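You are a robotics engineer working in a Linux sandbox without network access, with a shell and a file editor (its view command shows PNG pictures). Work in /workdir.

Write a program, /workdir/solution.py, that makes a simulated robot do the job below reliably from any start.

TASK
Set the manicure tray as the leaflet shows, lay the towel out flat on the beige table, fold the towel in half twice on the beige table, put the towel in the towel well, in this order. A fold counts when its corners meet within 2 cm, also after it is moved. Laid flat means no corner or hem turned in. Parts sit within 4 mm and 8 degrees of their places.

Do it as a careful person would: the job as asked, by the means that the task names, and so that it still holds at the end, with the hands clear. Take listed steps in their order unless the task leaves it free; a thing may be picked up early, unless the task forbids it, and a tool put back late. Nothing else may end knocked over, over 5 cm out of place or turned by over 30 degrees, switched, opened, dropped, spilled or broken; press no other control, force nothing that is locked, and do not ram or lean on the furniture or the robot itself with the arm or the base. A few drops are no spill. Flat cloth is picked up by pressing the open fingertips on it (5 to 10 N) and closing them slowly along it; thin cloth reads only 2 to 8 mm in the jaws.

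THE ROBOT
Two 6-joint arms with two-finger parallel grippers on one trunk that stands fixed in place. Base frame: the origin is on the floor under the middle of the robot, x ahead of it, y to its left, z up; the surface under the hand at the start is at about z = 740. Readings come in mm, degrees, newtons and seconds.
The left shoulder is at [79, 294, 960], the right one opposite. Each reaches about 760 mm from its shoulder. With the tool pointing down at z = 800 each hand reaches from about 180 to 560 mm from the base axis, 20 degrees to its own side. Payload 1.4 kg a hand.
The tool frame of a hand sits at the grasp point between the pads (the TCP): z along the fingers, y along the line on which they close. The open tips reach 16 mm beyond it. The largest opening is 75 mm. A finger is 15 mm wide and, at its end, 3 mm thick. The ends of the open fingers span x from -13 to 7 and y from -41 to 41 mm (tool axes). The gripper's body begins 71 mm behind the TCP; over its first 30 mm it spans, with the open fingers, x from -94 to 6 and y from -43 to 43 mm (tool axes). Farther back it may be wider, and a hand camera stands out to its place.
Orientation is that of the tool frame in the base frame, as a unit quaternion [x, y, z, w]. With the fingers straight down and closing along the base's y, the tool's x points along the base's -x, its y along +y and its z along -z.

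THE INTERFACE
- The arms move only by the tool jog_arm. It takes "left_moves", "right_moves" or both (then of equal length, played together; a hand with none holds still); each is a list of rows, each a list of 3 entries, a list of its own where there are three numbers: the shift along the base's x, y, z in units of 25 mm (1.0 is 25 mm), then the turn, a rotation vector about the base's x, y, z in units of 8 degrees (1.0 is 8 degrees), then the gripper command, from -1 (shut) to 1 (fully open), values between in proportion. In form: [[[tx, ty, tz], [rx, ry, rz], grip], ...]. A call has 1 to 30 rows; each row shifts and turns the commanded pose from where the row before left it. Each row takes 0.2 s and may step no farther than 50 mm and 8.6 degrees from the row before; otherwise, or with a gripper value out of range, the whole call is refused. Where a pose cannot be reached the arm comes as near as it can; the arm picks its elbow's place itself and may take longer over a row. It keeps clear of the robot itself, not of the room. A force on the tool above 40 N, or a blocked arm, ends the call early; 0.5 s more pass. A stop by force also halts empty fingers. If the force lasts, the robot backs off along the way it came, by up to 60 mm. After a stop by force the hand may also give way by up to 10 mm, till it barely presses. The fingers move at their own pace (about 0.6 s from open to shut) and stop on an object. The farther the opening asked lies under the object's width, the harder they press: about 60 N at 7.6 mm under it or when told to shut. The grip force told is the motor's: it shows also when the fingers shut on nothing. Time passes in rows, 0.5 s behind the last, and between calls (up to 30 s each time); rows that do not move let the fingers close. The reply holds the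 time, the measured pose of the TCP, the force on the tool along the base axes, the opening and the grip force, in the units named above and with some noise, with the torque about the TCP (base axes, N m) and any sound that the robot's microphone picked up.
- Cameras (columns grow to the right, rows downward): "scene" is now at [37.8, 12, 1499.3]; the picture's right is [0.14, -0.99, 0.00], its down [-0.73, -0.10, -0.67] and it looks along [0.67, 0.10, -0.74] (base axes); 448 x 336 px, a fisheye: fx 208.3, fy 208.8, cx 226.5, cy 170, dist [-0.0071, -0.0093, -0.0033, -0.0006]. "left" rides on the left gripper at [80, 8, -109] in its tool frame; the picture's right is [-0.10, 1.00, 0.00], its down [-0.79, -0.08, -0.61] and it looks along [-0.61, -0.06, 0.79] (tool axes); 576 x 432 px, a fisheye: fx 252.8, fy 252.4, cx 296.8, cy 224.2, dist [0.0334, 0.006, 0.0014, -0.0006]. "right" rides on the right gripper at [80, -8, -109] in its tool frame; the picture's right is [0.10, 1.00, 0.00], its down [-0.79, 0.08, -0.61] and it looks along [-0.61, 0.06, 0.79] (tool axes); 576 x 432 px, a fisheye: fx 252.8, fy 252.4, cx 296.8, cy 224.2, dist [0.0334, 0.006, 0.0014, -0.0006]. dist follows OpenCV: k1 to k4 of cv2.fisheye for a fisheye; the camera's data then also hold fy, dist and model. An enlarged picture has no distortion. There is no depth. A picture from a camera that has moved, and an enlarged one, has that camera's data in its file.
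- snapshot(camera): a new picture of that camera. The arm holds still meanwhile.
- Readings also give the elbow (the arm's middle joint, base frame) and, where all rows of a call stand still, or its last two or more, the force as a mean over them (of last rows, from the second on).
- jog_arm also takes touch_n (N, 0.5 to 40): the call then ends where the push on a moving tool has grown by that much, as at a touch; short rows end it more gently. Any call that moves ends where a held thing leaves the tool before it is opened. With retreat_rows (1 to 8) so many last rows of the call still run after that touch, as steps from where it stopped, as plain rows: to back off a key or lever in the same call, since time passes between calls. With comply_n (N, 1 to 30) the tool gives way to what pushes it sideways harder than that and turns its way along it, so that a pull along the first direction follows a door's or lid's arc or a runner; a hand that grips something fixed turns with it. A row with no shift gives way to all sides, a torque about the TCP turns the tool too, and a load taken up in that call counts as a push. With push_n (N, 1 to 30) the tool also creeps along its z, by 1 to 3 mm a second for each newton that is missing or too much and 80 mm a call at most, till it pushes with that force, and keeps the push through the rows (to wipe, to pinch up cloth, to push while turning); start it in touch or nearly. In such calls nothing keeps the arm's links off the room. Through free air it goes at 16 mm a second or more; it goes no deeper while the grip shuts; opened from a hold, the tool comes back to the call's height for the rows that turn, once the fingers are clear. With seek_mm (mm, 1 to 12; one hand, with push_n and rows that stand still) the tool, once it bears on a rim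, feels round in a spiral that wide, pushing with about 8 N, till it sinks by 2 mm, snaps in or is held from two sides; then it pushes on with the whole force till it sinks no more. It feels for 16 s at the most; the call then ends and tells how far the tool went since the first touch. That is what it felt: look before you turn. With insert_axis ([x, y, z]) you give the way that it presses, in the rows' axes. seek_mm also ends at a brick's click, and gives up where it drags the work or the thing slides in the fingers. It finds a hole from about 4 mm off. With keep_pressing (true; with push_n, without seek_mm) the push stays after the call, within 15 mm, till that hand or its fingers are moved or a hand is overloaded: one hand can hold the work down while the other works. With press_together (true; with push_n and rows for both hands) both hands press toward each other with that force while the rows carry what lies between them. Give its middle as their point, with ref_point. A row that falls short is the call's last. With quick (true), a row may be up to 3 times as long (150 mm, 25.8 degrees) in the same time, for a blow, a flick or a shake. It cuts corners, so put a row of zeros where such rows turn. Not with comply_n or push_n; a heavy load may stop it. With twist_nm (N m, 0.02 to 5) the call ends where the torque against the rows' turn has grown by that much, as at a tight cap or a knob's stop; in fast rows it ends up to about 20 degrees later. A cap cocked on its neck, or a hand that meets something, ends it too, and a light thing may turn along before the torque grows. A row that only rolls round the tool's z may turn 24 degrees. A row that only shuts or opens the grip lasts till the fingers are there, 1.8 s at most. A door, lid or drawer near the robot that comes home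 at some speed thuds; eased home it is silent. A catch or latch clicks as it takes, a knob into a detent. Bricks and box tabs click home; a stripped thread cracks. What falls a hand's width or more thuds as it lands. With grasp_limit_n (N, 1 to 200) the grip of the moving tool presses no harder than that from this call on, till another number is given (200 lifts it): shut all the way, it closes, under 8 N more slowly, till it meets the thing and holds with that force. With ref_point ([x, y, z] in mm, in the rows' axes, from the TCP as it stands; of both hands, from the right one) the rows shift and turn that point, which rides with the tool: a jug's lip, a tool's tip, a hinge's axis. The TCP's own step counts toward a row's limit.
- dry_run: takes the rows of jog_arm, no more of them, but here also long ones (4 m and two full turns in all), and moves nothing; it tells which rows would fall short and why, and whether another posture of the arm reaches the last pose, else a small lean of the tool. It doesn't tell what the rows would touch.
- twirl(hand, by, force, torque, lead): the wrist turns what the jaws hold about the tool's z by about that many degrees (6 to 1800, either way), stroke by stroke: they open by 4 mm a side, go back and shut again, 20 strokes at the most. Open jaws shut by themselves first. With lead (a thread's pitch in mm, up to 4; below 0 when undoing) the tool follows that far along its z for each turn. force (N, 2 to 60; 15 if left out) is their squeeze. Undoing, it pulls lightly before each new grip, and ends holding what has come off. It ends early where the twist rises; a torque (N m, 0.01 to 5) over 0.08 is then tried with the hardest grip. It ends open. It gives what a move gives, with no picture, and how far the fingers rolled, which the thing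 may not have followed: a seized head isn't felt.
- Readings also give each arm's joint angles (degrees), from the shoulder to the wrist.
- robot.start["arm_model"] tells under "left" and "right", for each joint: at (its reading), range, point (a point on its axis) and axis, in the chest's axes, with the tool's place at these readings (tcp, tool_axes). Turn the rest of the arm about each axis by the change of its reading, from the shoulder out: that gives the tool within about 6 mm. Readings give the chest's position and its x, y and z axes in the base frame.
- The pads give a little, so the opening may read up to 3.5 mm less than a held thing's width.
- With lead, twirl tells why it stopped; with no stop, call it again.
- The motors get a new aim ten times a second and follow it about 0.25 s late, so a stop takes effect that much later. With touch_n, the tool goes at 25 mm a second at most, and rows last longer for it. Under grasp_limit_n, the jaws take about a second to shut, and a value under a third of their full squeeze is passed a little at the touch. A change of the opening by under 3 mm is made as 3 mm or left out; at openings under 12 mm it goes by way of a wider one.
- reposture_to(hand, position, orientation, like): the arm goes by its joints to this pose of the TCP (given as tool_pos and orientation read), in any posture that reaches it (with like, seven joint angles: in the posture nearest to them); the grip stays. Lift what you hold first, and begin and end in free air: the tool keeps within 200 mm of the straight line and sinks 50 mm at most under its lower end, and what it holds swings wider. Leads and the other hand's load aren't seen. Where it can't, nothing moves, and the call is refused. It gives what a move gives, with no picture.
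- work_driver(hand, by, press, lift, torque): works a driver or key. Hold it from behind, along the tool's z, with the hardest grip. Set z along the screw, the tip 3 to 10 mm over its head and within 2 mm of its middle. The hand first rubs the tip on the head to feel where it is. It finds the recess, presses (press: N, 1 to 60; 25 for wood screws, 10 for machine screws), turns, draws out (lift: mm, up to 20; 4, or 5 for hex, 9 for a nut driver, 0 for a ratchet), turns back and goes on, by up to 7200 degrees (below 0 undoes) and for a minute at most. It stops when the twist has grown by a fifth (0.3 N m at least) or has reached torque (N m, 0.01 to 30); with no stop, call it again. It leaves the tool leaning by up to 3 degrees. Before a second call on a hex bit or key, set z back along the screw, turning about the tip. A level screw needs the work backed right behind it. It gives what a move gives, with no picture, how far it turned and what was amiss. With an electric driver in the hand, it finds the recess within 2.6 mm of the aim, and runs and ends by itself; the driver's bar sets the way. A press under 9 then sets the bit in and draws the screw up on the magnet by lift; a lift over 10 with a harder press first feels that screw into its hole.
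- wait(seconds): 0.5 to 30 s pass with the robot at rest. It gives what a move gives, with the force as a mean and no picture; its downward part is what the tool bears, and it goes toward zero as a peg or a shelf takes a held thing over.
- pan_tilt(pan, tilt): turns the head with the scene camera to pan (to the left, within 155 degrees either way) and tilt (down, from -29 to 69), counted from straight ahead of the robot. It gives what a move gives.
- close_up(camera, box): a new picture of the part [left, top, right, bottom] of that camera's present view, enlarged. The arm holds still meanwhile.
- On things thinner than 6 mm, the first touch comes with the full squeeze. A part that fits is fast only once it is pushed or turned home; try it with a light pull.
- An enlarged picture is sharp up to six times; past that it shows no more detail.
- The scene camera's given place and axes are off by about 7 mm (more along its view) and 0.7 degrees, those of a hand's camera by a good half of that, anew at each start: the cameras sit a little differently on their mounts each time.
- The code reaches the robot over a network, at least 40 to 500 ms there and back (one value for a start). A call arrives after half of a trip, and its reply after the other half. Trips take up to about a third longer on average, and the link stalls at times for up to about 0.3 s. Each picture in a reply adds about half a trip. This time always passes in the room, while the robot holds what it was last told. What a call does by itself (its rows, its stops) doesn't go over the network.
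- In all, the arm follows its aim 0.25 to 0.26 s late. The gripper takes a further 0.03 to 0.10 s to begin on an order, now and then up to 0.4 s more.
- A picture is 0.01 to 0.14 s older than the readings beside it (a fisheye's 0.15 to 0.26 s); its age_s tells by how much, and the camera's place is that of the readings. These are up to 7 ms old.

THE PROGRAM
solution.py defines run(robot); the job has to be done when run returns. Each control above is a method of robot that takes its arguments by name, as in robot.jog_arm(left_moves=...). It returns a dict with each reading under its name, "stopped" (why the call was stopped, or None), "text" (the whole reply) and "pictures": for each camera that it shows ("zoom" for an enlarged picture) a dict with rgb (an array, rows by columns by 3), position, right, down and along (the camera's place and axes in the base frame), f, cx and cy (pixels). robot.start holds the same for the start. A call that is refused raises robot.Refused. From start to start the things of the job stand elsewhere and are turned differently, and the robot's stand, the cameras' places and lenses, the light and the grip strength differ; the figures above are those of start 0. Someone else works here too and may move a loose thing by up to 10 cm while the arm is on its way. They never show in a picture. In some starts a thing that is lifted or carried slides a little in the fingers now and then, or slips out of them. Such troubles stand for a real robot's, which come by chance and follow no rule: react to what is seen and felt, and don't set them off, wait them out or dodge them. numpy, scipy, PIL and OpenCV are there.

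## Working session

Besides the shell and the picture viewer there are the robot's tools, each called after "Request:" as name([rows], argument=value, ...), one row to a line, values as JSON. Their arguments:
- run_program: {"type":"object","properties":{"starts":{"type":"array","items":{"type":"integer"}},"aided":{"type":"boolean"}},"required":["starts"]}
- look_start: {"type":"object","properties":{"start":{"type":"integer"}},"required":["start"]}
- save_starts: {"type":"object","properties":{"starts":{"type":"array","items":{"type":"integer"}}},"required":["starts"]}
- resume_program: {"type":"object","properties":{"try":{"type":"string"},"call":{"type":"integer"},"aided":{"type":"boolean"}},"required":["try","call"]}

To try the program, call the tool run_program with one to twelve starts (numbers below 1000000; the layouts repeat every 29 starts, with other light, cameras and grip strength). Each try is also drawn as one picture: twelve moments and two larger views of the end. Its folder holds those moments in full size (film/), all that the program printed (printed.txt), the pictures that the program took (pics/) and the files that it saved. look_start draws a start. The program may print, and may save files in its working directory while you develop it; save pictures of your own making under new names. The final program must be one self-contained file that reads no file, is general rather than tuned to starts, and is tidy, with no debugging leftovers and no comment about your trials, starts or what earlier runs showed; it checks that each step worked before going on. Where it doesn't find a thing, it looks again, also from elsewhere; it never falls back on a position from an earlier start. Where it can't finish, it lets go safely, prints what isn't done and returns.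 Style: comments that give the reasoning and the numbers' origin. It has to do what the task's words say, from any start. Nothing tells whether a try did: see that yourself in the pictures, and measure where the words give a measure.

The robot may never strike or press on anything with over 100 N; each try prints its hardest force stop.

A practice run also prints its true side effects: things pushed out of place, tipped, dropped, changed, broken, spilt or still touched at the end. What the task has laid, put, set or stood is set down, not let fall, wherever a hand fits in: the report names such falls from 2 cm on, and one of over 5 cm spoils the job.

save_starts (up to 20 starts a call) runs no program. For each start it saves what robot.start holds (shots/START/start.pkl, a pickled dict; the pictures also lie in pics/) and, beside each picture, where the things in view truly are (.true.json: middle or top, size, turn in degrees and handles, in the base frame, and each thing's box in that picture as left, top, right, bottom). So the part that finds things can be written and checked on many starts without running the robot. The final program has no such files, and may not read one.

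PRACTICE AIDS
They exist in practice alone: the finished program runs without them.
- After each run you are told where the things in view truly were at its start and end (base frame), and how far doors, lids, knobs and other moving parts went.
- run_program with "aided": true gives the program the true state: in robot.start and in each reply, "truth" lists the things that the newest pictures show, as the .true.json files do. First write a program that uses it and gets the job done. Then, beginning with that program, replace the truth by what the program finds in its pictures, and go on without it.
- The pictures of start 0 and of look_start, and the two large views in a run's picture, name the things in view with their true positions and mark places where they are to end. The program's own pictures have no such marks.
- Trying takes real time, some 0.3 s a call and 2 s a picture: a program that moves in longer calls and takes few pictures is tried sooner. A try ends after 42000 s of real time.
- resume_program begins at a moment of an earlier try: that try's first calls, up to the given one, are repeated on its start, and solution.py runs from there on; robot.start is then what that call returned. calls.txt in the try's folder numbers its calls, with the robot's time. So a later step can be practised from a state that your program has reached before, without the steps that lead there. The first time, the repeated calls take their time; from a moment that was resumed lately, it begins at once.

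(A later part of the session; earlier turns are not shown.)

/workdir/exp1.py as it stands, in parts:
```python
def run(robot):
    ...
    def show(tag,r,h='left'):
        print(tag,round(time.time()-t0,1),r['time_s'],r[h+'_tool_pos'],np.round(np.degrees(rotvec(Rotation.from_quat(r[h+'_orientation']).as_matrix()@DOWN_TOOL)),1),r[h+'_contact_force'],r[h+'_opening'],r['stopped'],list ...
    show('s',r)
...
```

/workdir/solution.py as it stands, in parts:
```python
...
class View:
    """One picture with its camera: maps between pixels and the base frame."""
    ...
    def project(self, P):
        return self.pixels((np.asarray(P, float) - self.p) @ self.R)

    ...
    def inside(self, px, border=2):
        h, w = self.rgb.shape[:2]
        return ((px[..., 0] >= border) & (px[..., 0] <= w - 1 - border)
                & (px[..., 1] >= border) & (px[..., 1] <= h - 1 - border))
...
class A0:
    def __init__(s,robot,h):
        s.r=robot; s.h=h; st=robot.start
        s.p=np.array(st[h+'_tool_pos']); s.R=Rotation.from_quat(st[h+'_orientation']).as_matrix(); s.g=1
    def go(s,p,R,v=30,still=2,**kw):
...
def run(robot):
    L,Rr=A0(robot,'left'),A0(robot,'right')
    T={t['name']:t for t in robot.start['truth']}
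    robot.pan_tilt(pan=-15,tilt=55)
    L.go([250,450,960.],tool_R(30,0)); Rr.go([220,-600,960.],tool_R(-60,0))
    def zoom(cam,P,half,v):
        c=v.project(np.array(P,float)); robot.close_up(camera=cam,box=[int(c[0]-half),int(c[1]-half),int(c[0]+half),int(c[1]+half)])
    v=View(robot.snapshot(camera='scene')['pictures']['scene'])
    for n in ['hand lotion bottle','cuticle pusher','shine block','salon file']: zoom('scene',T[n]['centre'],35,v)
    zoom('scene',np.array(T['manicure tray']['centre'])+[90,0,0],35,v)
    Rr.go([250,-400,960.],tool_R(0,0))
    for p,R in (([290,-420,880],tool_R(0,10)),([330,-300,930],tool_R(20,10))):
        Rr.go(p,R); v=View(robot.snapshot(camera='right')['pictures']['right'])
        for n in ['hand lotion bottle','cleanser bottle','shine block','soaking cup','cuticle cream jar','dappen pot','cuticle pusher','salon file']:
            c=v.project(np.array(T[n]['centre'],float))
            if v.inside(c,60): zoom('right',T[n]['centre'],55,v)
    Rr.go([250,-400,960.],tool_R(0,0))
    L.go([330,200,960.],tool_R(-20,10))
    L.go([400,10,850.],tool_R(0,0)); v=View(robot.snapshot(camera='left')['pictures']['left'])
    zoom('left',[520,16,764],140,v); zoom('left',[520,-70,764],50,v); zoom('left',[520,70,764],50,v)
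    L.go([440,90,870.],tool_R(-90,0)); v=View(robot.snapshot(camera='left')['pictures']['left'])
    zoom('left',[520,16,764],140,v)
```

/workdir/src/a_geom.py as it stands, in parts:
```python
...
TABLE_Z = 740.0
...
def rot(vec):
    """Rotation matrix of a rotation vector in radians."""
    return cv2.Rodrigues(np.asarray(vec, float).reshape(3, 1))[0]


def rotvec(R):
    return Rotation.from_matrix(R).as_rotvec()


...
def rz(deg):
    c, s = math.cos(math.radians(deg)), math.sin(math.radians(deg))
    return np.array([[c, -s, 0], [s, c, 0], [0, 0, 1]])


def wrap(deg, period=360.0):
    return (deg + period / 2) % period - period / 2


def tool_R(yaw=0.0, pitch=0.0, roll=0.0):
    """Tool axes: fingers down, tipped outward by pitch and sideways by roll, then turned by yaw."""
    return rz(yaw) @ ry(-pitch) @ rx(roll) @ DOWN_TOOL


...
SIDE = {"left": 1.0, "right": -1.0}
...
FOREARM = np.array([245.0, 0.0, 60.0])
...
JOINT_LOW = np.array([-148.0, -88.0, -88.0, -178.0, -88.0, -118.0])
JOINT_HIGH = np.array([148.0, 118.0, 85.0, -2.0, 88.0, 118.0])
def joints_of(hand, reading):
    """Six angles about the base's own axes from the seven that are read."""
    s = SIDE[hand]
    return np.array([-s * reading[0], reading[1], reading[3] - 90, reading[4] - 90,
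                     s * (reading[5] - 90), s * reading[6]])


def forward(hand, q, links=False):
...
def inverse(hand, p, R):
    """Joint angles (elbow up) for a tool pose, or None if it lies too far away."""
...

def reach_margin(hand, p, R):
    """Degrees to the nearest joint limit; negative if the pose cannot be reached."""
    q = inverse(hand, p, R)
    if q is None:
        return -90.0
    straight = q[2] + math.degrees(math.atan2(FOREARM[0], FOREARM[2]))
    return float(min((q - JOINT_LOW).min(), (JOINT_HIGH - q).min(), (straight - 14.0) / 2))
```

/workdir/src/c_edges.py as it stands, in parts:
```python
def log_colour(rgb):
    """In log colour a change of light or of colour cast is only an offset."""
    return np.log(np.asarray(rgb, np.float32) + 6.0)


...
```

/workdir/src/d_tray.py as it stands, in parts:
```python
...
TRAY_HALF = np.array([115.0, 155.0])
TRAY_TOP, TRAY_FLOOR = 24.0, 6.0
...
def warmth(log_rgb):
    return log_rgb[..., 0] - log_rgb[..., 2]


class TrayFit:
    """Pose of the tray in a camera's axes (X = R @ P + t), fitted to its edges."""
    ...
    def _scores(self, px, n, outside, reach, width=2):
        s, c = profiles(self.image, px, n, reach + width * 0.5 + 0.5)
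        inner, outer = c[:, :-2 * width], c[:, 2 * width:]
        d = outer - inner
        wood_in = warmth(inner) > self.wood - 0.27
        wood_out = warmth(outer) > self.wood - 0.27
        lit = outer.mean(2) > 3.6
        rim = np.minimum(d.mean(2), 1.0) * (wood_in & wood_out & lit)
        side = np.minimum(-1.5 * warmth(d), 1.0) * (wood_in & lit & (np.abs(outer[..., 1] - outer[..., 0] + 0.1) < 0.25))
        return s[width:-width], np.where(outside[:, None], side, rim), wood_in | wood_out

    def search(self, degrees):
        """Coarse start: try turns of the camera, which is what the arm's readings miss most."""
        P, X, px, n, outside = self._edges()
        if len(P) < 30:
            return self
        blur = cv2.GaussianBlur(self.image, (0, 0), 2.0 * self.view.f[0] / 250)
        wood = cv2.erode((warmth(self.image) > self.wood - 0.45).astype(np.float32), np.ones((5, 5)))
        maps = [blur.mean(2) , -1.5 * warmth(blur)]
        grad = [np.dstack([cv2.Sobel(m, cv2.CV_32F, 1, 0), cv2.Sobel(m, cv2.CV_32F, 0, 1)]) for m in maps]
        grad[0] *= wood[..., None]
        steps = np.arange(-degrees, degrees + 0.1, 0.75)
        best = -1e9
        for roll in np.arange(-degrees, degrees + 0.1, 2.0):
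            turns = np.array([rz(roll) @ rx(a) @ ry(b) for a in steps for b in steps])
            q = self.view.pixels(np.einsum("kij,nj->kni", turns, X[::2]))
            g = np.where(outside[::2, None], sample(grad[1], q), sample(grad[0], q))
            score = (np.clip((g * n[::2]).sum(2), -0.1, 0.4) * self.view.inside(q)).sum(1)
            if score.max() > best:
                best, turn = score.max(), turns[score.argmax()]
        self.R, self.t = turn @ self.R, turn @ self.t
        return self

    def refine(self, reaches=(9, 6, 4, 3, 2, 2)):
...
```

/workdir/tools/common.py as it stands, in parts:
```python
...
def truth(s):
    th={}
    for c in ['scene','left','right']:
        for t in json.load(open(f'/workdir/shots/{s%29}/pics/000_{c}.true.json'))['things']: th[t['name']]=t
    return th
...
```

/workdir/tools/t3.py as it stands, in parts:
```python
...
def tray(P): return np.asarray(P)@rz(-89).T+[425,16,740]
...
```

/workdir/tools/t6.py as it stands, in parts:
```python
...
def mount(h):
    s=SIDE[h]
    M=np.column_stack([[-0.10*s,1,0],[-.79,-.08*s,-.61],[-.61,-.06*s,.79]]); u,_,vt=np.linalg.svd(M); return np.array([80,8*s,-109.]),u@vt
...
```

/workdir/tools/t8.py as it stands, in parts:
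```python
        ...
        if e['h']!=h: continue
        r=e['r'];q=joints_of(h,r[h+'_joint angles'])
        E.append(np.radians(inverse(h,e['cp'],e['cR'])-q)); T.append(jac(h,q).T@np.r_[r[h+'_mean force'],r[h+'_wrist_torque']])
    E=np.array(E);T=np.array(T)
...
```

```bash
cd /workdir; python3 - <<'E'
import re
s=open('src/d_tray.py').read()
s=s.replace("""        rim = np.minimum(d.mean(2), 1.0) * (wood_in & wood_out & lit)
""","""        # Steps of plain brightness: those of its logarithm peak on an edge's dark side.
        light = np.exp(c.mean(2))
        step = (light[:, 2 * width:] - light[:, :-2 * width]) / light.mean(1, keepdims=True)
        rim = step * (wood_in & wood_out & lit)
""").replace("maps = [blur.mean(2) , ","maps = [blur.mean(2), ")
open('src/d_tray.py','w').write(s)
E
cat > src/e_arm.py <<'E'


class Trouble(Exception):
    """A step did not work; the caller looks again and retries, or gives up."""


def between(a, b, t):
    """The pose a fraction t of the way from pose a to pose b."""
    return a[0] + (b[0] - a[0]) * t, rot(rotvec(b[1] @ a[1].T) * t) @ a[1]


def pose_gap(a, b):
    return np.linalg.norm(b[0] - a[0]), math.degrees(np.linalg.norm(rotvec(b[1] @ a[1].T)))


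def line(poses, step, turn=6.0):
    """Poses along straight lines through the given ones, one for each row of 0.2 s."""
    out = []
    for a, b in zip(poses[:-1], poses[1:]):
        mm, deg = pose_gap(a, b)
        n = int(max(mm / step, deg / turn)) + 1
        out += [between(a, b, (i + 1) / n) for i in range(n)]
    return out


# Friction leaves each joint about this many degrees behind its command.
FRICTION_LAG = np.array([0.25, 1.1, 0.9, 0.7, 0.85, 0.85])
# Corrections of an arm, all found anew from pictures of the tray: joint zeros,
# play, joint scale, the camera's shift and turn on its mount. With their spread:
CORRECTION_START = np.array([0.0] * 6 + [-0.13] * 6 + [0.0] * 12)
CORRECTION_SPREAD = np.array([3.0] * 6 + [0.08] * 6 + [0.004] * 6 + [3.5] * 3 + [0.35] * 3)
USUAL_JOINTS = np.array([0.0, 35.0, 0.0, -40.0, 0.0, 0.0])


def corrected_joints(q, lean, fix):
    return q + fix[:6] + fix[6:12] * lean + fix[12:18] * (q - USUAL_JOINTS)


class Arm:
    """Moves one arm through true poses, making up for its reading errors and its friction."""

    def __init__(self, robot, hand):
        self.robot, self.hand = robot, hand
        self.fix = CORRECTION_START.copy()
        self.grip = 1.0
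        self.command = self._read_pose(robot.start)
        self.lead = np.zeros(6)                 # how far the command runs ahead of each joint
        self._take(robot.start)
        view = View(robot.start["pictures"][hand])
        p, R = self.command
        self.mount = R.T @ (view.p - p), R.T @ view.R

    def _read_pose(self, reply):
        return (np.array(reply[self.hand + "_tool_pos"], float),
                Rotation.from_quat(reply[self.hand + "_orientation"]).as_matrix())

    def _joints(self, pose, reply=None):
        q = inverse(self.hand, *pose)
        return q if q is not None or reply is None else joints_of(self.hand, reply[self.hand + "_joint angles"])

    def _take(self, reply):
        self.q = self._joints(self._read_pose(reply), reply)
        self.lag = self._joints(self.command, reply) - self.q
        self.opening = float(reply[self.hand + "_opening"])
        self.force = np.array(reply.get(self.hand + "_mean force", reply[self.hand + "_contact_force"]), float)
        self.stopped = reply.get("stopped")

    @property
    def lean(self):
        """Which way each joint's play is taken up, from -1 to 1."""
        return np.clip(self.lag / (0.6 * FRICTION_LAG), -1, 1)

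    def joints(self):
        return corrected_joints(self.q, self.lean, self.fix)

    def pose(self):
        return forward(self.hand, self.joints())

    def camera_in_tool(self, fix=None):
        fix = self.fix if fix is None else fix
        return self.mount[0] + fix[18:21], rot(np.radians(fix[21:24])) @ self.mount[1]

    def _to_reading(self, q_true, lean):
        return q_true - (corrected_joints(q_true, lean, self.fix) - q_true)

    def margin(self, p, R):
        """Degrees left to the nearest joint limit at a true pose."""
        q = inverse(self.hand, p, R)
        return -90.0 if q is None else joint_margin(self._to_reading(q, 0.0))

    def _send(self, commands, grips, **options):
        """Plays commanded joint angles as rows. Returns False if the robot stopped early."""
        rows, poses = [], [self.command]
        for q, grip in zip(commands, grips):
            for pose in line([poses[-1], forward(self.hand, q)], 48.0, 8.3):
                rows.append([((pose[0] - poses[-1][0]) / 25).tolist(),
                             (np.degrees(rotvec(pose[1] @ poses[-1][1].T)) / 8).tolist(), float(grip)])
                poses.append(pose)
        for k in range(0, len(rows), 30):
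            reply = self.robot.jog_arm(**{self.hand + "_moves": rows[k:k + 30]}, **options)
            last = min(k + 30, len(rows))
            self.command, self.grip = poses[last], rows[last - 1][2]
            self._take(reply)
            if self.stopped:
                self._resume(reply)
                return False
        return True

    def _resume(self, reply):
        """After a stop the command is not known; give the present pose as a new one."""
        why = self.stopped
        print("The", self.hand, "arm stopped:", why)
        self.command = self._read_pose(reply)
        try:
            reply = self.robot.reposture_to(hand=self.hand, position=self.command[0].tolist(),
                                            orientation=list(reply[self.hand + "_orientation"]),
                                            like=list(reply[self.hand + "_joint angles"]))
        except self.robot.Refused:
            pass
        self._take(reply)
        self.stopped = why

    def play(self, joints, grips=None, still=1, **options):
        """Goes through true joint angles, each joint led by most of its friction lag."""
        commands, last, lead = [], self.joints(), self.lead.copy()
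        for q in joints:
            moving = np.abs(q - last) > 0.04
            lead = np.where(moving, 0.8 * FRICTION_LAG * np.sign(q - last), lead)
            last = np.where(moving, q, last)
            commands.append(self._to_reading(q, lead / FRICTION_LAG) + lead)
        self.lead = lead
        grips = [self.grip] * len(commands) if grips is None else list(grips)
        return self._send(commands + commands[-1:] * still, grips + grips[-1:] * still, **options)

    def through(self, poses, step=25.0, turn=6.0, grip=None, still=1, **options):
        """Straight lines from where the tool is through true poses; step is mm a row."""
        joints = [inverse(self.hand, *pose) for pose in line([self.pose()] + list(poses), step, turn)]
        if any(q is None or joint_margin(self._to_reading(q, 0.0)) < -4 for q in joints):
            raise Trouble("a pose on the way is out of reach")
        return self.play(joints, None if grip is None else [grip] * len(joints), still, **options)

    def swing(self, corners, grip=None, step=35.0):
        """Goes through true joint angles on straight lines in joint space, easing in and out."""
        joints, last = [], self.joints()
        for q in corners:
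            mm, deg = pose_gap(forward(self.hand, last), forward(self.hand, q))
            n = int(1.3 * max(mm / step, deg / 7.0, np.abs(q - last).max() / 8.0)) + 1
            t = np.arange(1, n + 1) / n
            joints += [last + (q - last) * (k - 0.08 * math.sin(2 * math.pi * k)) for k in t]
            last = q
        return self.play(joints, None if grip is None else [grip] * len(joints))

    def settle(self, p, R, mm=0.8, tries=5):
        """Brings the tool at rest to a true pose in free air, joint by joint."""
        want = inverse(self.hand, p, R)
        if want is None:
            raise Trouble("a pose is out of reach")
        for _ in range(tries):
            far, deg = pose_gap(self.pose(), (p, R))
            if far < mm and deg < 0.6 * mm:
                break
            miss = want - self.joints()
            # A joint that is already pulled the right way needs only the missing
            # angle; one that has to turn back must cross its dead band first.
            pulled = self.lag * np.sign(miss) > 0.6 * FRICTION_LAG
            lead = np.where(pulled, self.lag, 0.8 * FRICTION_LAG * np.sign(miss))
            there = np.abs(miss) < np.array([0.05, 0.05, 0.06, 0.12, 0.15, 0.25])
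            self.lead = np.where(there, 0.7 * self.lag, lead)
            if not self._send([self.q + np.where(there, 0.0, miss) + self.lead] * 2, [self.grip] * 2):
                break
        return pose_gap(self.pose(), (p, R))[0]

    def jaws(self, opening, rows=2, **options):
        """Sets the opening in mm while the arm holds still."""
        self.grip = float(np.clip(opening / 37.5 - 1, -1, 1))
        still = [[[0, 0, 0], [0, 0, 0], self.grip]] * rows
        self._take(self.robot.jog_arm(**{self.hand + "_moves": still}, **options))
        return self.opening

    def _placed(self, pic):
        view = View(pic)
        p, R = self.pose()
        mount_p, mount_R = self.camera_in_tool()
        view.p, view.R = p + R @ mount_p, R @ mount_R
        return view

    def look(self):
        """A picture from the hand's camera, with the camera's corrected place."""
        return self._placed(self.robot.snapshot(camera=self.hand)["pictures"][self.hand])

    def look_closely(self, view, points, border=12):
        """An enlarged picture of the part of a view that holds these points."""
        box = box_around(view, points, border, 96)
        return self._placed(self.robot.close_up(camera=self.hand, box=box)["pictures"]["zoom"])


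def box_around(view, points, border, least):
    """A square box inside the picture; least is the side at which enlarging stays sharp."""
    px = view.project(points)
    low, high = px.min(0), px.max(0)
    size = np.array(view.rgb.shape[1::-1], float)
    half = min(max((high - low).max() / 2 + border, least / 2), size.min() / 2 - 1)
    middle = np.clip((low + high) / 2, half, size - half - 1)
    return [int(round(v)) for v in np.r_[middle - half, middle + half]]
E
python3 - <<'E'
s=open('/workdir/src/a_geom.py').read()
i=s.index('def reach_margin')
s=s[:i]+'''def joint_margin(q):
    """Degrees to the nearest joint limit; a nearly straight elbow counts as one."""
    bend = q[2] + math.degrees(math.atan2(FOREARM[0], FOREARM[2]))
    return float(min((q - JOINT_LOW).min(), (JOINT_HIGH - q).min(), (bend - 14.0) / 2))


def reach_margin(hand, p, R):
    q = inverse(hand, p, R)
    return -90.0 if q is None else joint_margin(q)
'''
open('/workdir/src/a_geom.py','w').write(s)
E
cat > src/f_rig.py <<'E'


def tray_pose(place):
    """Axes and origin of the tray from its x, y and turn."""
    return rz(place[2]), np.array([place[0], place[1], TABLE_Z])


def fit_tray(view, place, filled=(), search=0.0):
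    R, p = tray_pose(place)
    fit = TrayFit(view, view.R.T @ R, view.R.T @ (p - view.p), filled)
    return (fit.search(search) if search else fit).refine()


def tray_place(fit):
    """The x, y and turn of the tray that a fit stands for."""
    R, p = fit.view.R @ fit.R, fit.view.p + fit.view.R @ fit.t
    return np.array([p[0], p[1], math.degrees(math.atan2(R[1, 0], R[0, 0]))])


class Plan:
    """A picture redrawn from straight above, true for things at height z."""

    def __init__(self, view, low, high, z, mm=1.0):
        self.low, self.mm = np.array(low, float), mm
        x, y = np.meshgrid(np.arange(low[0], high[0], mm), np.arange(low[1], high[1], mm))
        self.xy = np.dstack([x, y])
        px = view.project(np.dstack([x, y, np.full_like(x, z)]))
        self.seen = view.inside(px)
        self.rgb = cv2.remap(view.rgb, px.astype(np.float32), None, cv2.INTER_LINEAR)

    def to_mm(self, px):
        return self.low + np.asarray(px, float) * self.mm

    def to_px(self, xy):
        return (np.asarray(xy, float)[..., :2] - self.low) / self.mm


class Rig:
    """Both arms and the head camera, brought to one frame by pictures of the tray."""

    def __init__(self, robot):
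        self.robot = robot
        self.arms = {hand: Arm(robot, hand) for hand in SIDE}
        self.head_fix = np.zeros(3), np.eye(3)
        self.tray = None
        self.wide = None

    def rest_joints(self, hand):
        """Folded to its own side, where the arm hides nothing from the head camera."""
        return np.array([55.0 * SIDE[hand], -8.0, 22.0, -14.0, 0.0, 0.0])

    def _head_view(self, pic):
        view = View(pic)
        view.p, view.R = view.p + view.R @ self.head_fix[0], view.R @ self.head_fix[1]
        return view

    def overview(self):
        self.wide = self._head_view(self.robot.snapshot(camera="scene")["pictures"]["scene"])
        return self.wide

    def close_view(self, points, border=4):
        box = box_around(self.wide, points, border, 74)
        return self._head_view(self.robot.close_up(camera="scene", box=box)["pictures"]["zoom"])

    def table_colour(self):
        """Log colour of the bare table: the commonest colour in front of the robot."""
        plan = Plan(self.wide, (270, -600), (600, 400), TABLE_Z, 6.0)
        colours = log_colour(plan.rgb[plan.seen])
        chroma = colours[:, :2] - colours[:, 1:]
        near = np.linalg.norm(chroma[::10, None] - chroma[None], axis=2) < 0.05
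        return np.median(colours[near[near.sum(1).argmax()]], 0)

    def tray_corners(self, place=None):
        R, p = tray_pose(self.tray if place is None else place)
        return np.array([[a * TRAY_HALF[0], b * TRAY_HALF[1], TRAY_TOP]
                         for a, b in ((-1, -1), (1, -1), (1, 1), (-1, 1))]) @ R.T + p

    def find_tray(self, filled=()):
        """Finds the tray anywhere on the table from the head; returns its fit."""
        self.overview()
        plan = Plan(self.wide, (150, -500), (800, 450), TABLE_Z + TRAY_TOP, 4.0)
        c = log_colour(plan.rgb) - self.table_colour()
        # Wood is 0.33 warmer than the table; everything else here is cooler or far redder.
        wood = (np.abs(warmth(c) - 0.42) < 0.25) & (np.abs(c[..., 0] - c[..., 1] - 0.15) < 0.2)
        wood = wood.astype(np.float32)
        grid = np.dstack(np.meshgrid(np.arange(-55, 56), np.arange(-55, 56))) * plan.mm
        best = -1e9
        for turn in range(0, 180, 3):
            beyond = (np.abs(grid @ rz(turn)[:2, :2]) - TRAY_HALF).max(2)
            score = cv2.filter2D(wood, -1, (beyond < 0) - 1.0 * ((beyond > 4) & (beyond < 24)))
            if score.max() > best:
                best = score.max()
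                place = np.r_[plan.to_mm(np.unravel_index(score.argmax(), score.shape)[::-1]), turn]
        view = self.close_view(self.tray_corners(place))
        fits = [fit_tray(view, place + [0, 0, flip + d], filled).refine((14, 9, 6, 4, 3, 2, 2))
                for flip in (0, 180) for d in (-3, 0, 3)]
        fit = max(fits, key=lambda f: f.count)
        if fit.share < 0.55 or fit.count < 180:
            raise Trouble("the tray is not in view")
        return fit

    def survey_poses(self, hand):
        """Varied poses, well above everything, from which the hand camera sees the tray."""
        rng, side, found = np.random.default_rng(0), SIDE[hand], []
        for _ in range(900):
            p = np.array([rng.uniform(230, 480), self.tray[1] + side * rng.uniform(-40, 260), rng.uniform(915, 960)])
            heading = math.degrees(math.atan2(p[1] - 300 * side, p[0] - 60))
            R = tool_R(heading, rng.uniform(-15, 30), rng.uniform(-20, 20)) @ rz(rng.uniform(-90, 90))
            mount_p, mount_R = self.arms[hand].mount
            eye = p + R @ mount_p
            seen = (self.tray_corners() - eye) @ R @ mount_R
            # In the camera's axes the gripper hides what lies below the picture's middle.
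            across, down = np.degrees(np.arctan2(seen[:, :2], seen[:, 2:])).T
            if (reach_margin(hand, p, R) > 6 and eye[2] > 960 and np.abs(across).max() < 62
                    and down.min() > -52 and down.mean() < -8):
                found.append(inverse(hand, p, R))
        if len(found) < 10:
            raise Trouble("the tray cannot be seen from the %s hand" % hand)
        found, chosen = np.array(found), [0]
        scaled = found / found.std(0)
        while len(chosen) < 10:
            chosen.append(int(np.linalg.norm(scaled[:, None] - scaled[chosen], axis=2).min(1).argmax()))
        tour, left = [self.arms[hand].joints()], [found[i] for i in chosen]
        while left:
            tour.append(left.pop(int(np.argmin([np.linalg.norm(q - tour[-1]) for q in left]))))
        return tour[1:]

    def _solve(self, samples):
        """Least squares for the tray's place and both arms' corrections."""
        hands, n = list(SIDE), len(CORRECTION_START)

        def misfit(x):
            tray_R, tray_p = tray_pose(x[:3])
            out = [(x[:3] - self.tray) / [15.0, 15.0, 1.5]]
            fixes = {hand: x[3 + i * n:3 + (i + 1) * n] for i, hand in enumerate(hands)}
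            out += [(fix - CORRECTION_START) / CORRECTION_SPREAD for fix in fixes.values()]
            for hand, q, lean, fit_R, fit_t in samples:
                p, R = forward(hand, corrected_joints(q, lean, fixes[hand]))
                mount_p, mount_R = self.arms[hand].camera_in_tool(fixes[hand])
                seen_R = tray_R @ fit_R.T @ mount_R.T
                seen_p = tray_p - tray_R @ fit_R.T @ fit_t - seen_R @ mount_p
                # One picture tells the tool's pose to about 1 mm and 0.2 degrees.
                turn = seen_R @ R.T
                out += [p - seen_p, np.degrees((turn - turn.T)[[2, 0, 1], [1, 2, 0]] / 2) / 0.2]
            return np.concatenate(out)

        start = np.concatenate([self.tray] + [self.arms[hand].fix for hand in hands])
        result = optimize.least_squares(misfit, start, loss="soft_l1", f_scale=2.0, max_nfev=25, x_scale="jac")
        self.tray = result.x[:3]
        for i, hand in enumerate(hands):
            self.arms[hand].fix = result.x[3 + i * n:3 + (i + 1) * n]
        return np.linalg.norm(result.fun[3 + 2 * n:].reshape(-1, 6)[:, :3], axis=1)

    def _fix_head(self, fit):
        """Shifts and turns the head camera on its mount so that it sees the tray where it is."""
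        view = fit.view
        R, p = tray_pose(self.tray)
        given_R, given_t = view.R.T @ R, view.R.T @ (p - view.p)
        turn = rotvec(fit.R @ given_R.T)
        seen = np.r_[fit.t - rot(turn) @ given_t, turn]
        # The mount is off by about 7 mm and 0.7 degrees; edges err together, hence the 0.1.
        prior = np.diag([1 / 7.0 ** 2] * 3 + [1 / 0.012 ** 2] * 3)
        d = np.linalg.solve(0.1 * fit.info + prior, 0.1 * fit.info @ seen)
        shift, turn = -rot(d[3:]).T @ d[:3], rot(d[3:]).T
        self.head_fix = self.head_fix[0] + self.head_fix[1] @ shift, self.head_fix[1] @ turn

    def go_rest(self, hand):
        self.arms[hand].swing([self.rest_joints(hand)])

    def calibrate(self):
        self.robot.pan_tilt(pan=0, tilt=60)
        for hand in SIDE:
            self.go_rest(hand)
        for _ in range(3):
            before = self.tray = tray_place(self.find_tray())
            samples = []
            for hand, arm in self.arms.items():
                for q in self.survey_poses(hand):
                    arm.swing([q])
                    arm.jaws(75, rows=2)
                    fit = fit_tray(arm.look(), before, search=7.0)
                    if fit.share > 0.65 and fit.count > 170:
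                        samples.append((hand, arm.q, arm.lean, fit.R, fit.t))
                self.go_rest(hand)
            fit = self.find_tray()
            moved = np.abs(wrap(tray_place(fit) - before)) > [3.0, 3.0, 0.7]
            enough = all(sum(s[0] == hand for s in samples) >= 6 for hand in SIDE)
            if enough and not moved.any():
                misses = self._solve(samples)
                self._fix_head(fit)
                print("DBG calib", len(samples), np.round(misses, 1), self.tray, before)
                self.overview()
                return
        raise Trouble("the cameras could not be set against the tray")
E
cat > tools/dev.py <<'E'


# ---- development only
import pickle, base64, sys
np.set_printoptions(precision=1, suppress=True, linewidth=170)
class Counted:
    def __init__(s, robot, n=0):
        s._r = robot; s.n = n; s.start = robot.start; s.Refused = robot.Refused; s.truth = {}; s.t=0
        s._note(robot.start)
    def _note(s, r):
        for t in (r.get('truth') or []): s.truth[t['name']] = t
        s.t = r.get('time_s', s.t)
    def __getattr__(s, name):
        if name.startswith('_'): raise AttributeError(name)
        def f(**kw):
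            s.n += 1
            r = getattr(s._r, name)(**kw); s._note(r); s.last = r
            return r
        return f
class _P(pickle.Pickler):
    def persistent_id(s, o): return 'robot' if isinstance(o, Counted) else None
    def reducer_override(s, o):
        if type(o).__module__ not in ('builtins', 'numpy') and not isinstance(o, type) and type(o).__name__ in globals() and hasattr(o, '__dict__'):
            return (str, ('',)) if False else NotImplemented
        return NotImplemented
def flat(o, memo):
    if isinstance(o, Counted): return ('@robot',)
    if id(o) in memo: return ('@ref', id(o))
    if type(o).__name__ in globals() and hasattr(o, '__dict__'):
        memo[id(o)] = o
        return ('@obj', type(o).__name__, id(o), {k: flat(v, memo) for k, v in o.__dict__.items()})
    if isinstance(o, dict): return {k: flat(v, memo) for k, v in o.items()}
    if isinstance(o, list): return [flat(v, memo) for v in o]
    if isinstance(o, tuple): return ('@tup', [flat(v, memo) for v in o])
    return o
def unflat(o, robot, memo):
    if isinstance(o, tuple):
        if o[0] == '@robot': return robot
        if o[0] == '@ref': return memo[o[1]]
        if o[0] == '@tup': return tuple(unflat(v, robot, memo) for v in o[1])
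        x = object.__new__(globals()[o[1]]); memo[o[2]] = x
        for k, v in o[3].items(): x.__dict__[k] = unflat(v, robot, memo)
        return x
    if isinstance(o, dict): return {k: unflat(v, robot, memo) for k, v in o.items()}
    if isinstance(o, list): return [unflat(v, robot, memo) for v in o]
    return o
def checkpoint(robot, name, obj):
    pickle.dump((robot.n, flat(obj, {})), open('ck_%s.pkl' % name, 'wb'))
    print('CK', name, 'call', robot.n, 't', robot.t)
def restore(robot):
    import zlib
    n, o = pickle.loads(zlib.decompress(base64.b64decode(STATE)))
    robot.n = n
    return unflat(o, robot, {})
_log = open('log.txt', 'w')
_print = print
def print(*a, **k):
    _print(*a, **k, file=_log); _log.flush()
E
cat > tools/build.py <<'E'
import sys,glob,zlib,base64
# build.py experiment.py [checkpoint.pkl]
s=''.join(open(f).read() for f in sorted(glob.glob('/workdir/src/[a-y]_*.py')))+open('/workdir/tools/dev.py').read()
s+='\nSTATE=%r\n'%(base64.b64encode(zlib.compress(open(sys.argv[2],'rb').read())) if len(sys.argv)>2 else None)
s+=open(sys.argv[1]).read()
compile(s,'solution.py','exec')
open('/workdir/solution.py','w').write(s)
E
cat > exp4.py <<'E'
def run(robot):
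    robot=Counted(robot); rig=Rig(robot); t0=time.time()
    rig.calibrate(); print('time',time.time()-t0, robot.truth['manicure tray'])
    for h,a in rig.arms.items(): print(h,np.round(a.fix,2).tolist())
    print(rig.head_fix[0],np.degrees(rotvec(rig.head_fix[1])))
    checkpoint(robot,'cal',rig)
    a=rig.arms['left']; rng=np.random.default_rng(0)
    ey=robot.truth['beige table']['top'][1]+915
    for x,y,yaw,pt in ((300,ey-50,0,0),(450,ey-50,60,0),(580,ey-50,0,35)):
        R=tool_R(yaw,pt); p=np.array([x,y,800.]); a.swing([inverse('left',p+[0,0,100],R)]); a.through([(p,R)])
        print('go',a.pose()[0]-p,pose_gap(a.pose(),(p,R))); n=robot.n; a.settle(p,R); print('settle',robot.n-n,a.pose()[0]-p,pose_gap(a.pose(),(p,R)))
        for z in (770,760,755,750,745,740,735):
            a.through([(np.array([x,y,z]),R)],step=8,still=3); print('  z',z,a.pose()[0]-[x,y,0],a.force,a.lag, np.degrees(rotvec(a.pose()[1]@R.T)))
        a.through([(p,R)]); print('up',a.pose()[0]-p)
        a.through([(p+[0,0,100],R)])
E
python3 tools/build.py exp4.py
```

```text
(no output)
```

Request:
run_program(starts=[0,4,19], aided=true)

```text
start 0: the program ran to its end; ended at 199 s after 133 calls; force stops 2, the hardest at 61 N; side effects: none; picture: runs/008_start0/film.png
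truly, at the start (base frame, mm): manicure tray middle [425.0, 16.0, 752.0], turned -89.0 degrees; hand lotion bottle middle [605.0, -326.0, 768.0], turned -117.0 degrees; cleanser bottle middle [430.0, -504.0, 782.0], turned 74.0 degrees; shine block middle [542.0, -382.0, 782.0], turned 152.0 degrees; salon file middle [522.0, -215.0, 805.0], turned -90.0 degrees; soaking cup middle [308.0, -430.0, 761.0], turned -95.0 degrees; cuticle cream jar middle [244.0, -225.0, 766.0], turned -176.0 degrees; dappen pot middle [470.0, -406.0, 758.0], turned 161.0 degrees; cuticle pusher middle [375.0, -295.0, 806.0], turned -90.0 degrees; towel middle [410.0, 228.0, 764.0], its own corners [[500.0, 294.0, 744.0], [417.0, 238.0, 743.0], [254.0, 177.0, 750.0], [454.0, 303.0, 762.0]], 28% lying open; beige table top [627.0, -390.0, 740.0], turned -90.0 degrees; towel well top [363.0, 15.0, 746.0], turned -89.0 degrees; manicure board middle [410.0, -255.0, 754.0], turned -90.0 degrees
truly, at the end (base frame, mm): manicure tray middle [425.0, 16.0, 752.0], turned -89.0 degrees; hand lotion bottle middle [605.0, -326.0, 768.0], turned -117.0 degrees; cleanser bottle middle [430.0, -504.0, 782.0], turned 74.0 degrees; shine block middle [542.0, -382.0, 782.0], turned 152.0 degrees; salon file middle [522.0, -215.0, 805.0], turned -90.0 degrees; soaking cup middle [308.0, -430.0, 761.0], turned -95.0 degrees; cuticle cream jar middle [244.0, -225.0, 766.0], turned -176.0 degrees; dappen pot middle [470.0, -406.0, 758.0], turned 161.0 degrees; cuticle pusher middle [375.0, -295.0, 806.0], turned -90.0 degrees; towel middle [410.0, 228.0, 764.0], its own corners [[500.0, 294.0, 744.0], [417.0, 238.0, 743.0], [254.0, 177.0, 750.0], [454.0, 303.0, 762.0]], 28% lying open; beige table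 top [627.0, -390.0, 740.0], turned -90.0 degrees; towel well top [363.0, 15.0, 746.0], turned -89.0 degrees; manicure board middle [410.0, -255.0, 754.0], turned -90.0 degrees

start 4: the program ran to its end; ended at 238 s after 145 calls; force stops 36, the hardest at 53 N; side effects: none; picture: runs/008_start4/film.png
truly, at the start (base frame, mm): manicure tray middle [420.0, 2.0, 752.0], turned 10.0 degrees; hand lotion bottle middle [451.0, -221.0, 797.0], turned -139.0 degrees; cleanser bottle middle [594.0, -242.0, 782.0], turned 164.0 degrees; shine block middle [661.0, -406.0, 782.0], turned 22.0 degrees; salon file middle [523.0, -215.0, 805.0], turned -90.0 degrees; soaking cup middle [275.0, -407.0, 761.0], turned 89.0 degrees; cuticle cream jar middle [233.0, -214.0, 762.0], turned 139.0 degrees; dappen pot middle [445.0, -460.0, 758.0], turned -32.0 degrees; cuticle pusher middle [375.0, -295.0, 806.0], turned -90.0 degrees; towel middle [439.0, 218.0, 766.0], its own corners [[526.0, 285.0, 743.0], [445.0, 223.0, 743.0], [290.0, 164.0, 743.0], [474.0, 290.0, 749.0]], 25% lying open; beige table top [627.0, -390.0, 740.0], turned -90.0 degrees; towel well top [431.0, -59.0, 746.0], turned 10.0 degrees; manicure board middle [410.0, -255.0, 754.0], turned -90.0 degrees
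truly, at the end (base frame, mm): manicure tray middle [420.0, 2.0, 752.0], turned 10.0 degrees; hand lotion bottle middle [451.0, -221.0, 797.0], turned -139.0 degrees; cleanser bottle middle [594.0, -242.0, 782.0], turned 164.0 degrees; shine block middle [661.0, -406.0, 782.0], turned 22.0 degrees; salon file middle [523.0, -215.0, 805.0], turned -90.0 degrees; soaking cup middle [275.0, -407.0, 761.0], turned 89.0 degrees; cuticle cream jar middle [233.0, -214.0, 762.0], turned 139.0 degrees; dappen pot middle [445.0, -460.0, 758.0], turned -32.0 degrees; cuticle pusher middle [375.0, -295.0, 806.0], turned -90.0 degrees; towel middle [439.0, 218.0, 766.0], its own corners [[526.0, 285.0, 743.0], [445.0, 223.0, 743.0], [290.0, 164.0, 743.0], [474.0, 290.0, 749.0]], 25% lying open; beige table top [627.0, -390.0, 740.0], turned -90.0 degrees; towel well top [431.0, -59.0, 746.0], turned 10.0 degrees; manicure board middle [410.0, -255.0, 754.0], turned -90.0 degrees

start 19: the program ran to its end; ended at 259 s after 136 calls; force stops 25, the hardest at 65 N; side effects: none; picture: runs/008_start19/film.png
truly, at the start (base frame, mm): manicure tray middle [430.0, -27.0, 752.0], turned -97.0 degrees; hand lotion bottle middle [353.0, -473.0, 789.0], turned -71.0 degrees; cleanser bottle middle [503.0, -442.0, 782.0], turned 173.0 degrees; shine block middle [339.0, -259.0, 790.0], turned 156.0 degrees; salon file middle [523.0, -215.0, 805.0], turned -90.0 degrees; soaking cup middle [265.0, -266.0, 769.0], turned -77.0 degrees; cuticle cream jar middle [468.0, -218.0, 770.0], turned -88.0 degrees; dappen pot middle [557.0, -302.0, 766.0], turned -144.0 degrees; cuticle pusher middle [375.0, -295.0, 806.0], turned -90.0 degrees; towel middle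 [460.0, 303.0, 762.0], its own corners [[560.0, 357.0, 744.0], [469.0, 311.0, 743.0], [300.0, 265.0, 758.0], [513.0, 375.0, 754.0]], 29% lying open; beige table top [627.0, -390.0, 740.0], turned -90.0 degrees; towel well top [368.0, -19.0, 746.0], turned -97.0 degrees; manicure board middle [410.0, -255.0, 754.0], turned -90.0 degrees
truly, at the end (base frame, mm): manicure tray middle [430.0, -27.0, 752.0], turned -97.0 degrees; hand lotion bottle middle [353.0, -473.0, 789.0], turned -71.0 degrees; cleanser bottle middle [503.0, -442.0, 782.0], turned 173.0 degrees; shine block middle [339.0, -259.0, 790.0], turned 156.0 degrees; salon file middle [523.0, -215.0, 805.0], turned -90.0 degrees; soaking cup middle [265.0, -266.0, 769.0], turned -77.0 degrees; cuticle cream jar middle [468.0, -218.0, 770.0], turned -88.0 degrees; dappen pot middle [557.0, -302.0, 766.0], turned -144.0 degrees; cuticle pusher middle [375.0, -295.0, 806.0], turned -90.0 degrees; towel middle [460.0, 303.0, 762.0], its own corners [[560.0, 357.0, 744.0], [469.0, 311.0, 743.0], [300.0, 265.0, 758.0], [513.0, 375.0, 754.0]], 29% lying open; beige table top [627.0, -390.0, 740.0], turned -90.0 degrees; towel well top [368.0, -19.0, 746.0], turned -97.0 degrees; manicure board middle [410.0, -255.0, 754.0], turned -90.0 degrees
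```

```bash
cd /workdir; for d in $(ls -d runs/* | tail -3); do echo $d; cut -c1-250 $d/log.txt | head -$([ $d = $(ls -d runs/* | tail -1) ] && echo 60 || echo 6); done
```

```text
runs/008_start0
DBG calib 20 [3.9 0.6 1.1 1.1 3.9 3.1 1.  1.6 1.8 1.4 2.5 0.7 0.9 0.7 0.9 0.5 1.8 0.8 1.6 0.8] [426.3   3.  -91. ] [424.4  28.1 -89. ]
time 103.46951913833618 {'name': 'manicure tray', 'centre': [425.0, 16.0, 752.0], 'size': [230.0, 310.0, 24.0], 'yaw': -89.0, 'tilt': 0, 'foot_top_z': [740.0, 764.0]}
left [-1.53, 0.31, 0.02, -1.86, 0.63, 2.49, -0.22, -0.09, -0.09, -0.1, -0.07, -0.08, 0.0, 0.0, -0.0, -0.0, 0.0, 0.0, -0.7, -3.06, -4.45, -0.17, 0.13, 0.03]
right [-1.64, 0.16, 1.06, 1.51, -2.15, -1.05, -0.17, -0.17, -0.02, -0.14, -0.05, -0.07, 0.0, 0.0, -0.0, -0.0, 0.0, -0.0, 3.83, 1.76, 1.05, -0.13, -0.02, -0.03]
[ 6.5  3.6 -3.3] [0.4 1.3 1.6]
CK cal call 71 t 104.1
runs/008_start19
DBG calib 20 [2.1 2.8 0.6 0.5 1.5 0.8 1.6 0.5 1.1 1.4 1.7 1.6 1.7 0.9 0.4 1.7 2.4 2.6 2.2 0.9] [430.3 -24.8 -96.8] [434.9 -22.3 -97. ]
time 125.25305438041687 {'name': 'manicure tray', 'centre': [430.0, -27.0, 752.0], 'size': [230.0, 310.0, 24.0], 'yaw': -97.0, 'tilt': 0, 'foot_top_z': [740.0, 764.0]}
left [0.32, 0.56, -0.47, 0.95, 0.38, -1.47, -0.16, -0.14, -0.06, -0.11, -0.11, -0.12, -0.0, 0.0, 0.0, -0.0, 0.0, 0.0, 6.38, -0.7, -0.63, -0.03, -0.43, 0.04]
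right [1.16, 0.12, 0.19, -0.9, -2.87, 1.85, -0.17, -0.19, -0.15, -0.12, -0.08, -0.14, -0.0, 0.0, 0.0, -0.01, 0.01, -0.0, -3.74, 4.59, 5.25, -0.05, -0.73, -0.1]
[ 5.8  1.2 -1. ] [-0.2 -0.2  0. ]
CK cal call 71 t 133.3
runs/008_start4
The left arm stopped: stopped in row 8 (left hand): the force on the tool passed its limit at 40 N (the readings are from after the stop); the commanded pose is now the measured one
DBG calib 20 [0.8 1.  1.  0.3 0.6 0.8 1.7 0.8 0.9 1.1 2.  2.7 0.7 0.9 1.9 0.5 1.9 0.7 0.6 1.6] [412.9   0.8   9.7] [429.5  -6.2  10.5]
time 108.6315085887909 {'name': 'manicure tray', 'centre': [420.0, 2.0, 752.0], 'size': [230.0, 310.0, 24.0], 'yaw': 10.0, 'tilt': 0, 'foot_top_z': [740.0, 764.0]}
left [-0.08, 0.44, 0.06, 1.31, -0.15, -1.8, -0.13, -0.18, -0.04, -0.13, -0.09, -0.08, 0.0, 0.0, 0.0, -0.0, 0.0, 0.0, -0.22, 2.0, 1.59, -0.22, -0.18, -0.02]
right [0.1, 0.03, 0.4, 1.74, -1.13, 1.76, -0.11, -0.12, -0.12, -0.11, -0.14, -0.09, -0.0, 0.0, -0.0, -0.01, -0.0, -0.0, 5.7, -0.58, 0.84, -0.12, -0.03, -0.02]
[-2.4  5.6 -1.8] [-0.8 -0.3  1. ]
CK cal call 74 t 113.9
The left arm stopped: stopped in row 10 (left hand): the force on the tool passed its limit at 43 N (the readings are from after the stop); the commanded pose is now the measured one
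The left arm stopped: stopped in row 5 (left hand): the force on the tool passed its limit at 44 N (the readings are from after the stop); the commanded pose is now the measured one
go [-111.2  -53.7  205.7] (np.float64(239.9009842140455), 23.501157238088794)
The left arm stopped: stopped in row 4 (left hand): the force on the tool passed its limit at 49 N (the readings are from after the stop); the commanded pose is now the measured one
settle 2 [-115.6  -51.   201.5] (np.float64(237.85945445814036), 22.009322414384325)
The left arm stopped: stopped in row 11 (left hand): the force on the tool passed its limit at 44 N (the readings are from after the stop); the commanded pose is now the measured one
  z 770 [-118.9  -48.7  998.9] [ 0.1 -1.4  2.1] [ 0.1  0.1  0.1 -0.3 -0.  -0.1] [ 8.  16.4 12.7]
The left arm stopped: stopped in row 11 (left hand): the force on the tool passed its limit at 44 N (the readings are from after the stop); the commanded pose is now the measured one
  z 760 [-121.8  -45.9  996.9] [ 0.4 -1.9  0.3] [ 0.1  0.1 -0.  -0.3 -0.1 -0. ] [10.5 17.  11.2]
The left arm stopped: stopped in row 11 (left hand): the force on the tool passed its limit at 44 N (the readings are from after the stop); the commanded pose is now the measured one
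  z 755 [-123.   -43.6  995.4] [-0.7 -1.6  1.1] [ 0.2  0.1 -0.  -0.3 -0.2 -0.1] [12.7 17.2 10.4]
The left arm stopped: stopped in row 11 (left hand): the force on the tool passed its limit at 43 N (the readings are from after the stop); the commanded pose is now the measured one
  z 750 [-123.9  -41.9  993.9] [-0.6 -2.   0.8] [ 0.2  0.  -0.  -0.3 -0.2 -0.2] [14.4 17.3  9.8]
The left arm stopped: stopped in row 11 (left hand): the force on the tool passed its limit at 44 N (the readings are from after the stop); the commanded pose is now the measured one
  z 745 [-125.1  -39.8  993. ] [-0.2 -1.7  1.5] [ 0.2  0.   0.  -0.5 -0.2 -0.2] [16.3 17.5  9.1]
The left arm stopped: stopped in row 10 (left hand): the force on the tool passed its limit at 45 N (the readings are from after the stop); the commanded pose is now the measured one
  z 740 [-126.   -38.1  992.4] [ 0.6 -1.6  1.9] [ 0.1  0.1  0.1 -0.5 -0.1 -0.1] [17.7 17.6  8.6]
The left arm stopped: stopped in row 11 (left hand): the force on the tool passed its limit at 44 N (the readings are from after the stop); the commanded pose is now the measured one
  z 735 [-126.4  -36.3  991.5] [-0.7 -2.   1.7] [ 0.2  0.1  0.1 -0.4 -0.2 -0. ] [19.2 17.8  8.1]
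The left arm stopped: stopped in row 5 (left hand): the force on the tool passed its limit at 49 N (the readings are from after the stop); the commanded pose is now the measured one
up [-127.6  -36.5  191.9]
The left arm stopped: stopped in row 7 (left hand): the force on the tool passed its limit at 46 N (the readings are from after the stop); the commanded pose is now the measured one
The left arm stopped: stopped in row 5 (left hand): the force on the tool passed its limit at 40 N (the readings are from after the stop); the commanded pose is now the measured one
The left arm stopped: stopped in row 6 (left hand): the force on the tool passed its limit at 43 N (the readings are from after the stop); the commanded pose is now the measured one
go [-204.6  -53.3  197. ] (np.float64(289.0124274685745), 27.50286848592444)
The left arm stopped: stopped in row 4 (left hand): the force on the tool passed its limit at 45 N (the readings are from after the stop); the commanded pose is now the measured one
settle 2 [-186.   -52.8  191.4] (np.float64(272.02753503537974), 20.168318253995118)
The left arm stopped: stopped in row 12 (left hand): the force on the tool passed its limit at 48 N (the readings are from after the stop); the commanded pose is now the measured one
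  z 770 [-177.8  -50.   986.6] [2.1 0.1 5.5] [ 0.1  0.2 -0.  -0.3 -0.2  0.1] [ 5.8 19.4 -1.6]
The left arm stopped: stopped in row 14 (left hand): the force on the tool passed its limit at 46 N (the readings are from after the stop); the commanded pose is now the measured one
  z 760 [-174.2  -48.3  983.5] [5.2 0.4 4.8] [ 0.   0.1 -0.  -0.1  0.  -0. ] [ 7.8 20.2  1.1]
The left arm stopped: stopped in row 13 (left hand): the force on the tool passed its limit at 40 N (the readings are from after the stop); the commanded pose is now the measured one
  z 755 [-170.2  -50.1  982.1] [ 4.3 -0.7  5.8] [-0.   0.1 -0.  -0.2  0.  -0.1] [ 7.4 20.   1.4]
The left arm stopped: stopped in row 13 (left hand): the force on the tool passed its limit at 41 N (the readings are from after the stop); the commanded pose is now the measured one
  z 750 [-165.4  -51.7  980.4] [ 1.9 -1.9  5.8] [0. 0. 0. 0. 0. 0.] [ 7.2 19.8  1.6]
The left arm stopped: stopped in row 13 (left hand): the force on the tool passed its limit at 47 N (the readings are from after the stop); the commanded pose is now the measured one
  z 745 [-162.3  -53.5  980.9] [-0.1 -1.7  3.4] [ 0.2  0.7  0.1 -0.6 -0.3 -0.2] [ 7.2 19.4  1.8]
The left arm stopped: stopped in row 15 (left hand): the force on the tool passed its limit at 50 N (the readings are from after the stop); the commanded pose is now the measured one
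  z 740 [-159.3  -53.8  980.1] [-0.1 -2.3  3.7] [ 0.2  0.9  0.  -0.7 -0.3 -0.2] [ 7.4 19.4  2.2]
The left arm stopped: stopped in row 15 (left hand): the force on the tool passed its limit at 49 N (the readings are from after the stop); the commanded pose is now the measured one
  z 735 [-156.8  -53.8  979.6] [ 0.7 -2.1  3. ] [ 0.1  0.5  0.  -0.5 -0.3 -0.1] [ 7.7 19.3  2.5]
The left arm stopped: stopped in row 5 (left hand): the force on the tool passed its limit at 40 N (the readings are from after the stop); the commanded pose is now the measured one
up [-150.2  -53.2  178.5]
The left arm stopped: stopped in row 5 (left hand): the force on the tool passed its limit at 40 N (the readings are from after the stop); the commanded pose is now the measured one
The left arm stopped: stopped in row 9 (left hand): the force on the tool passed its limit at 40 N (the readings are from after the stop); the commanded pose is now the measured one
The left arm stopped: stopped in row 8 (left hand): the force on the tool passed its limit at 49 N (the readings are from after the stop); the commanded pose is now the measured one
go [-241.9  -61.3  182.8] (np.float64(309.296540080119), 57.51159168573062)
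The left arm stopped: stopped in row 5 (left hand): the force on the tool passed its limit at 53 N (the readings are from after the stop); the commanded pose is now the measured one
settle 2 [-244.8  -57.6  182.2] (np.float64(310.58794176368434), 53.000336814475794)
The left arm stopped: stopped in row 18 (left hand): the force on the tool passed its limit at 44 N (the readings are from after the stop); the commanded pose is now the measured one
  z 770 [-249.   -53.3  980.2] [-1.3 -1.2 -0.4] [ 0.1  0.2 -0.  -0.4 -0.2 -0.1] [ 4.7 41.6 30. ]
The left arm stopped: stopped in row 18 (left hand): the force on the tool passed its limit at 44 N (the readings are from after the stop); the commanded pose is now the measured one
  z 760 [-250.3  -50.9  978.2] [-1.9 -1.7  1.4] [ 0.1  0.1  0.1 -0.4 -0.2 -0. ] [ 7.  40.9 28.2]
```

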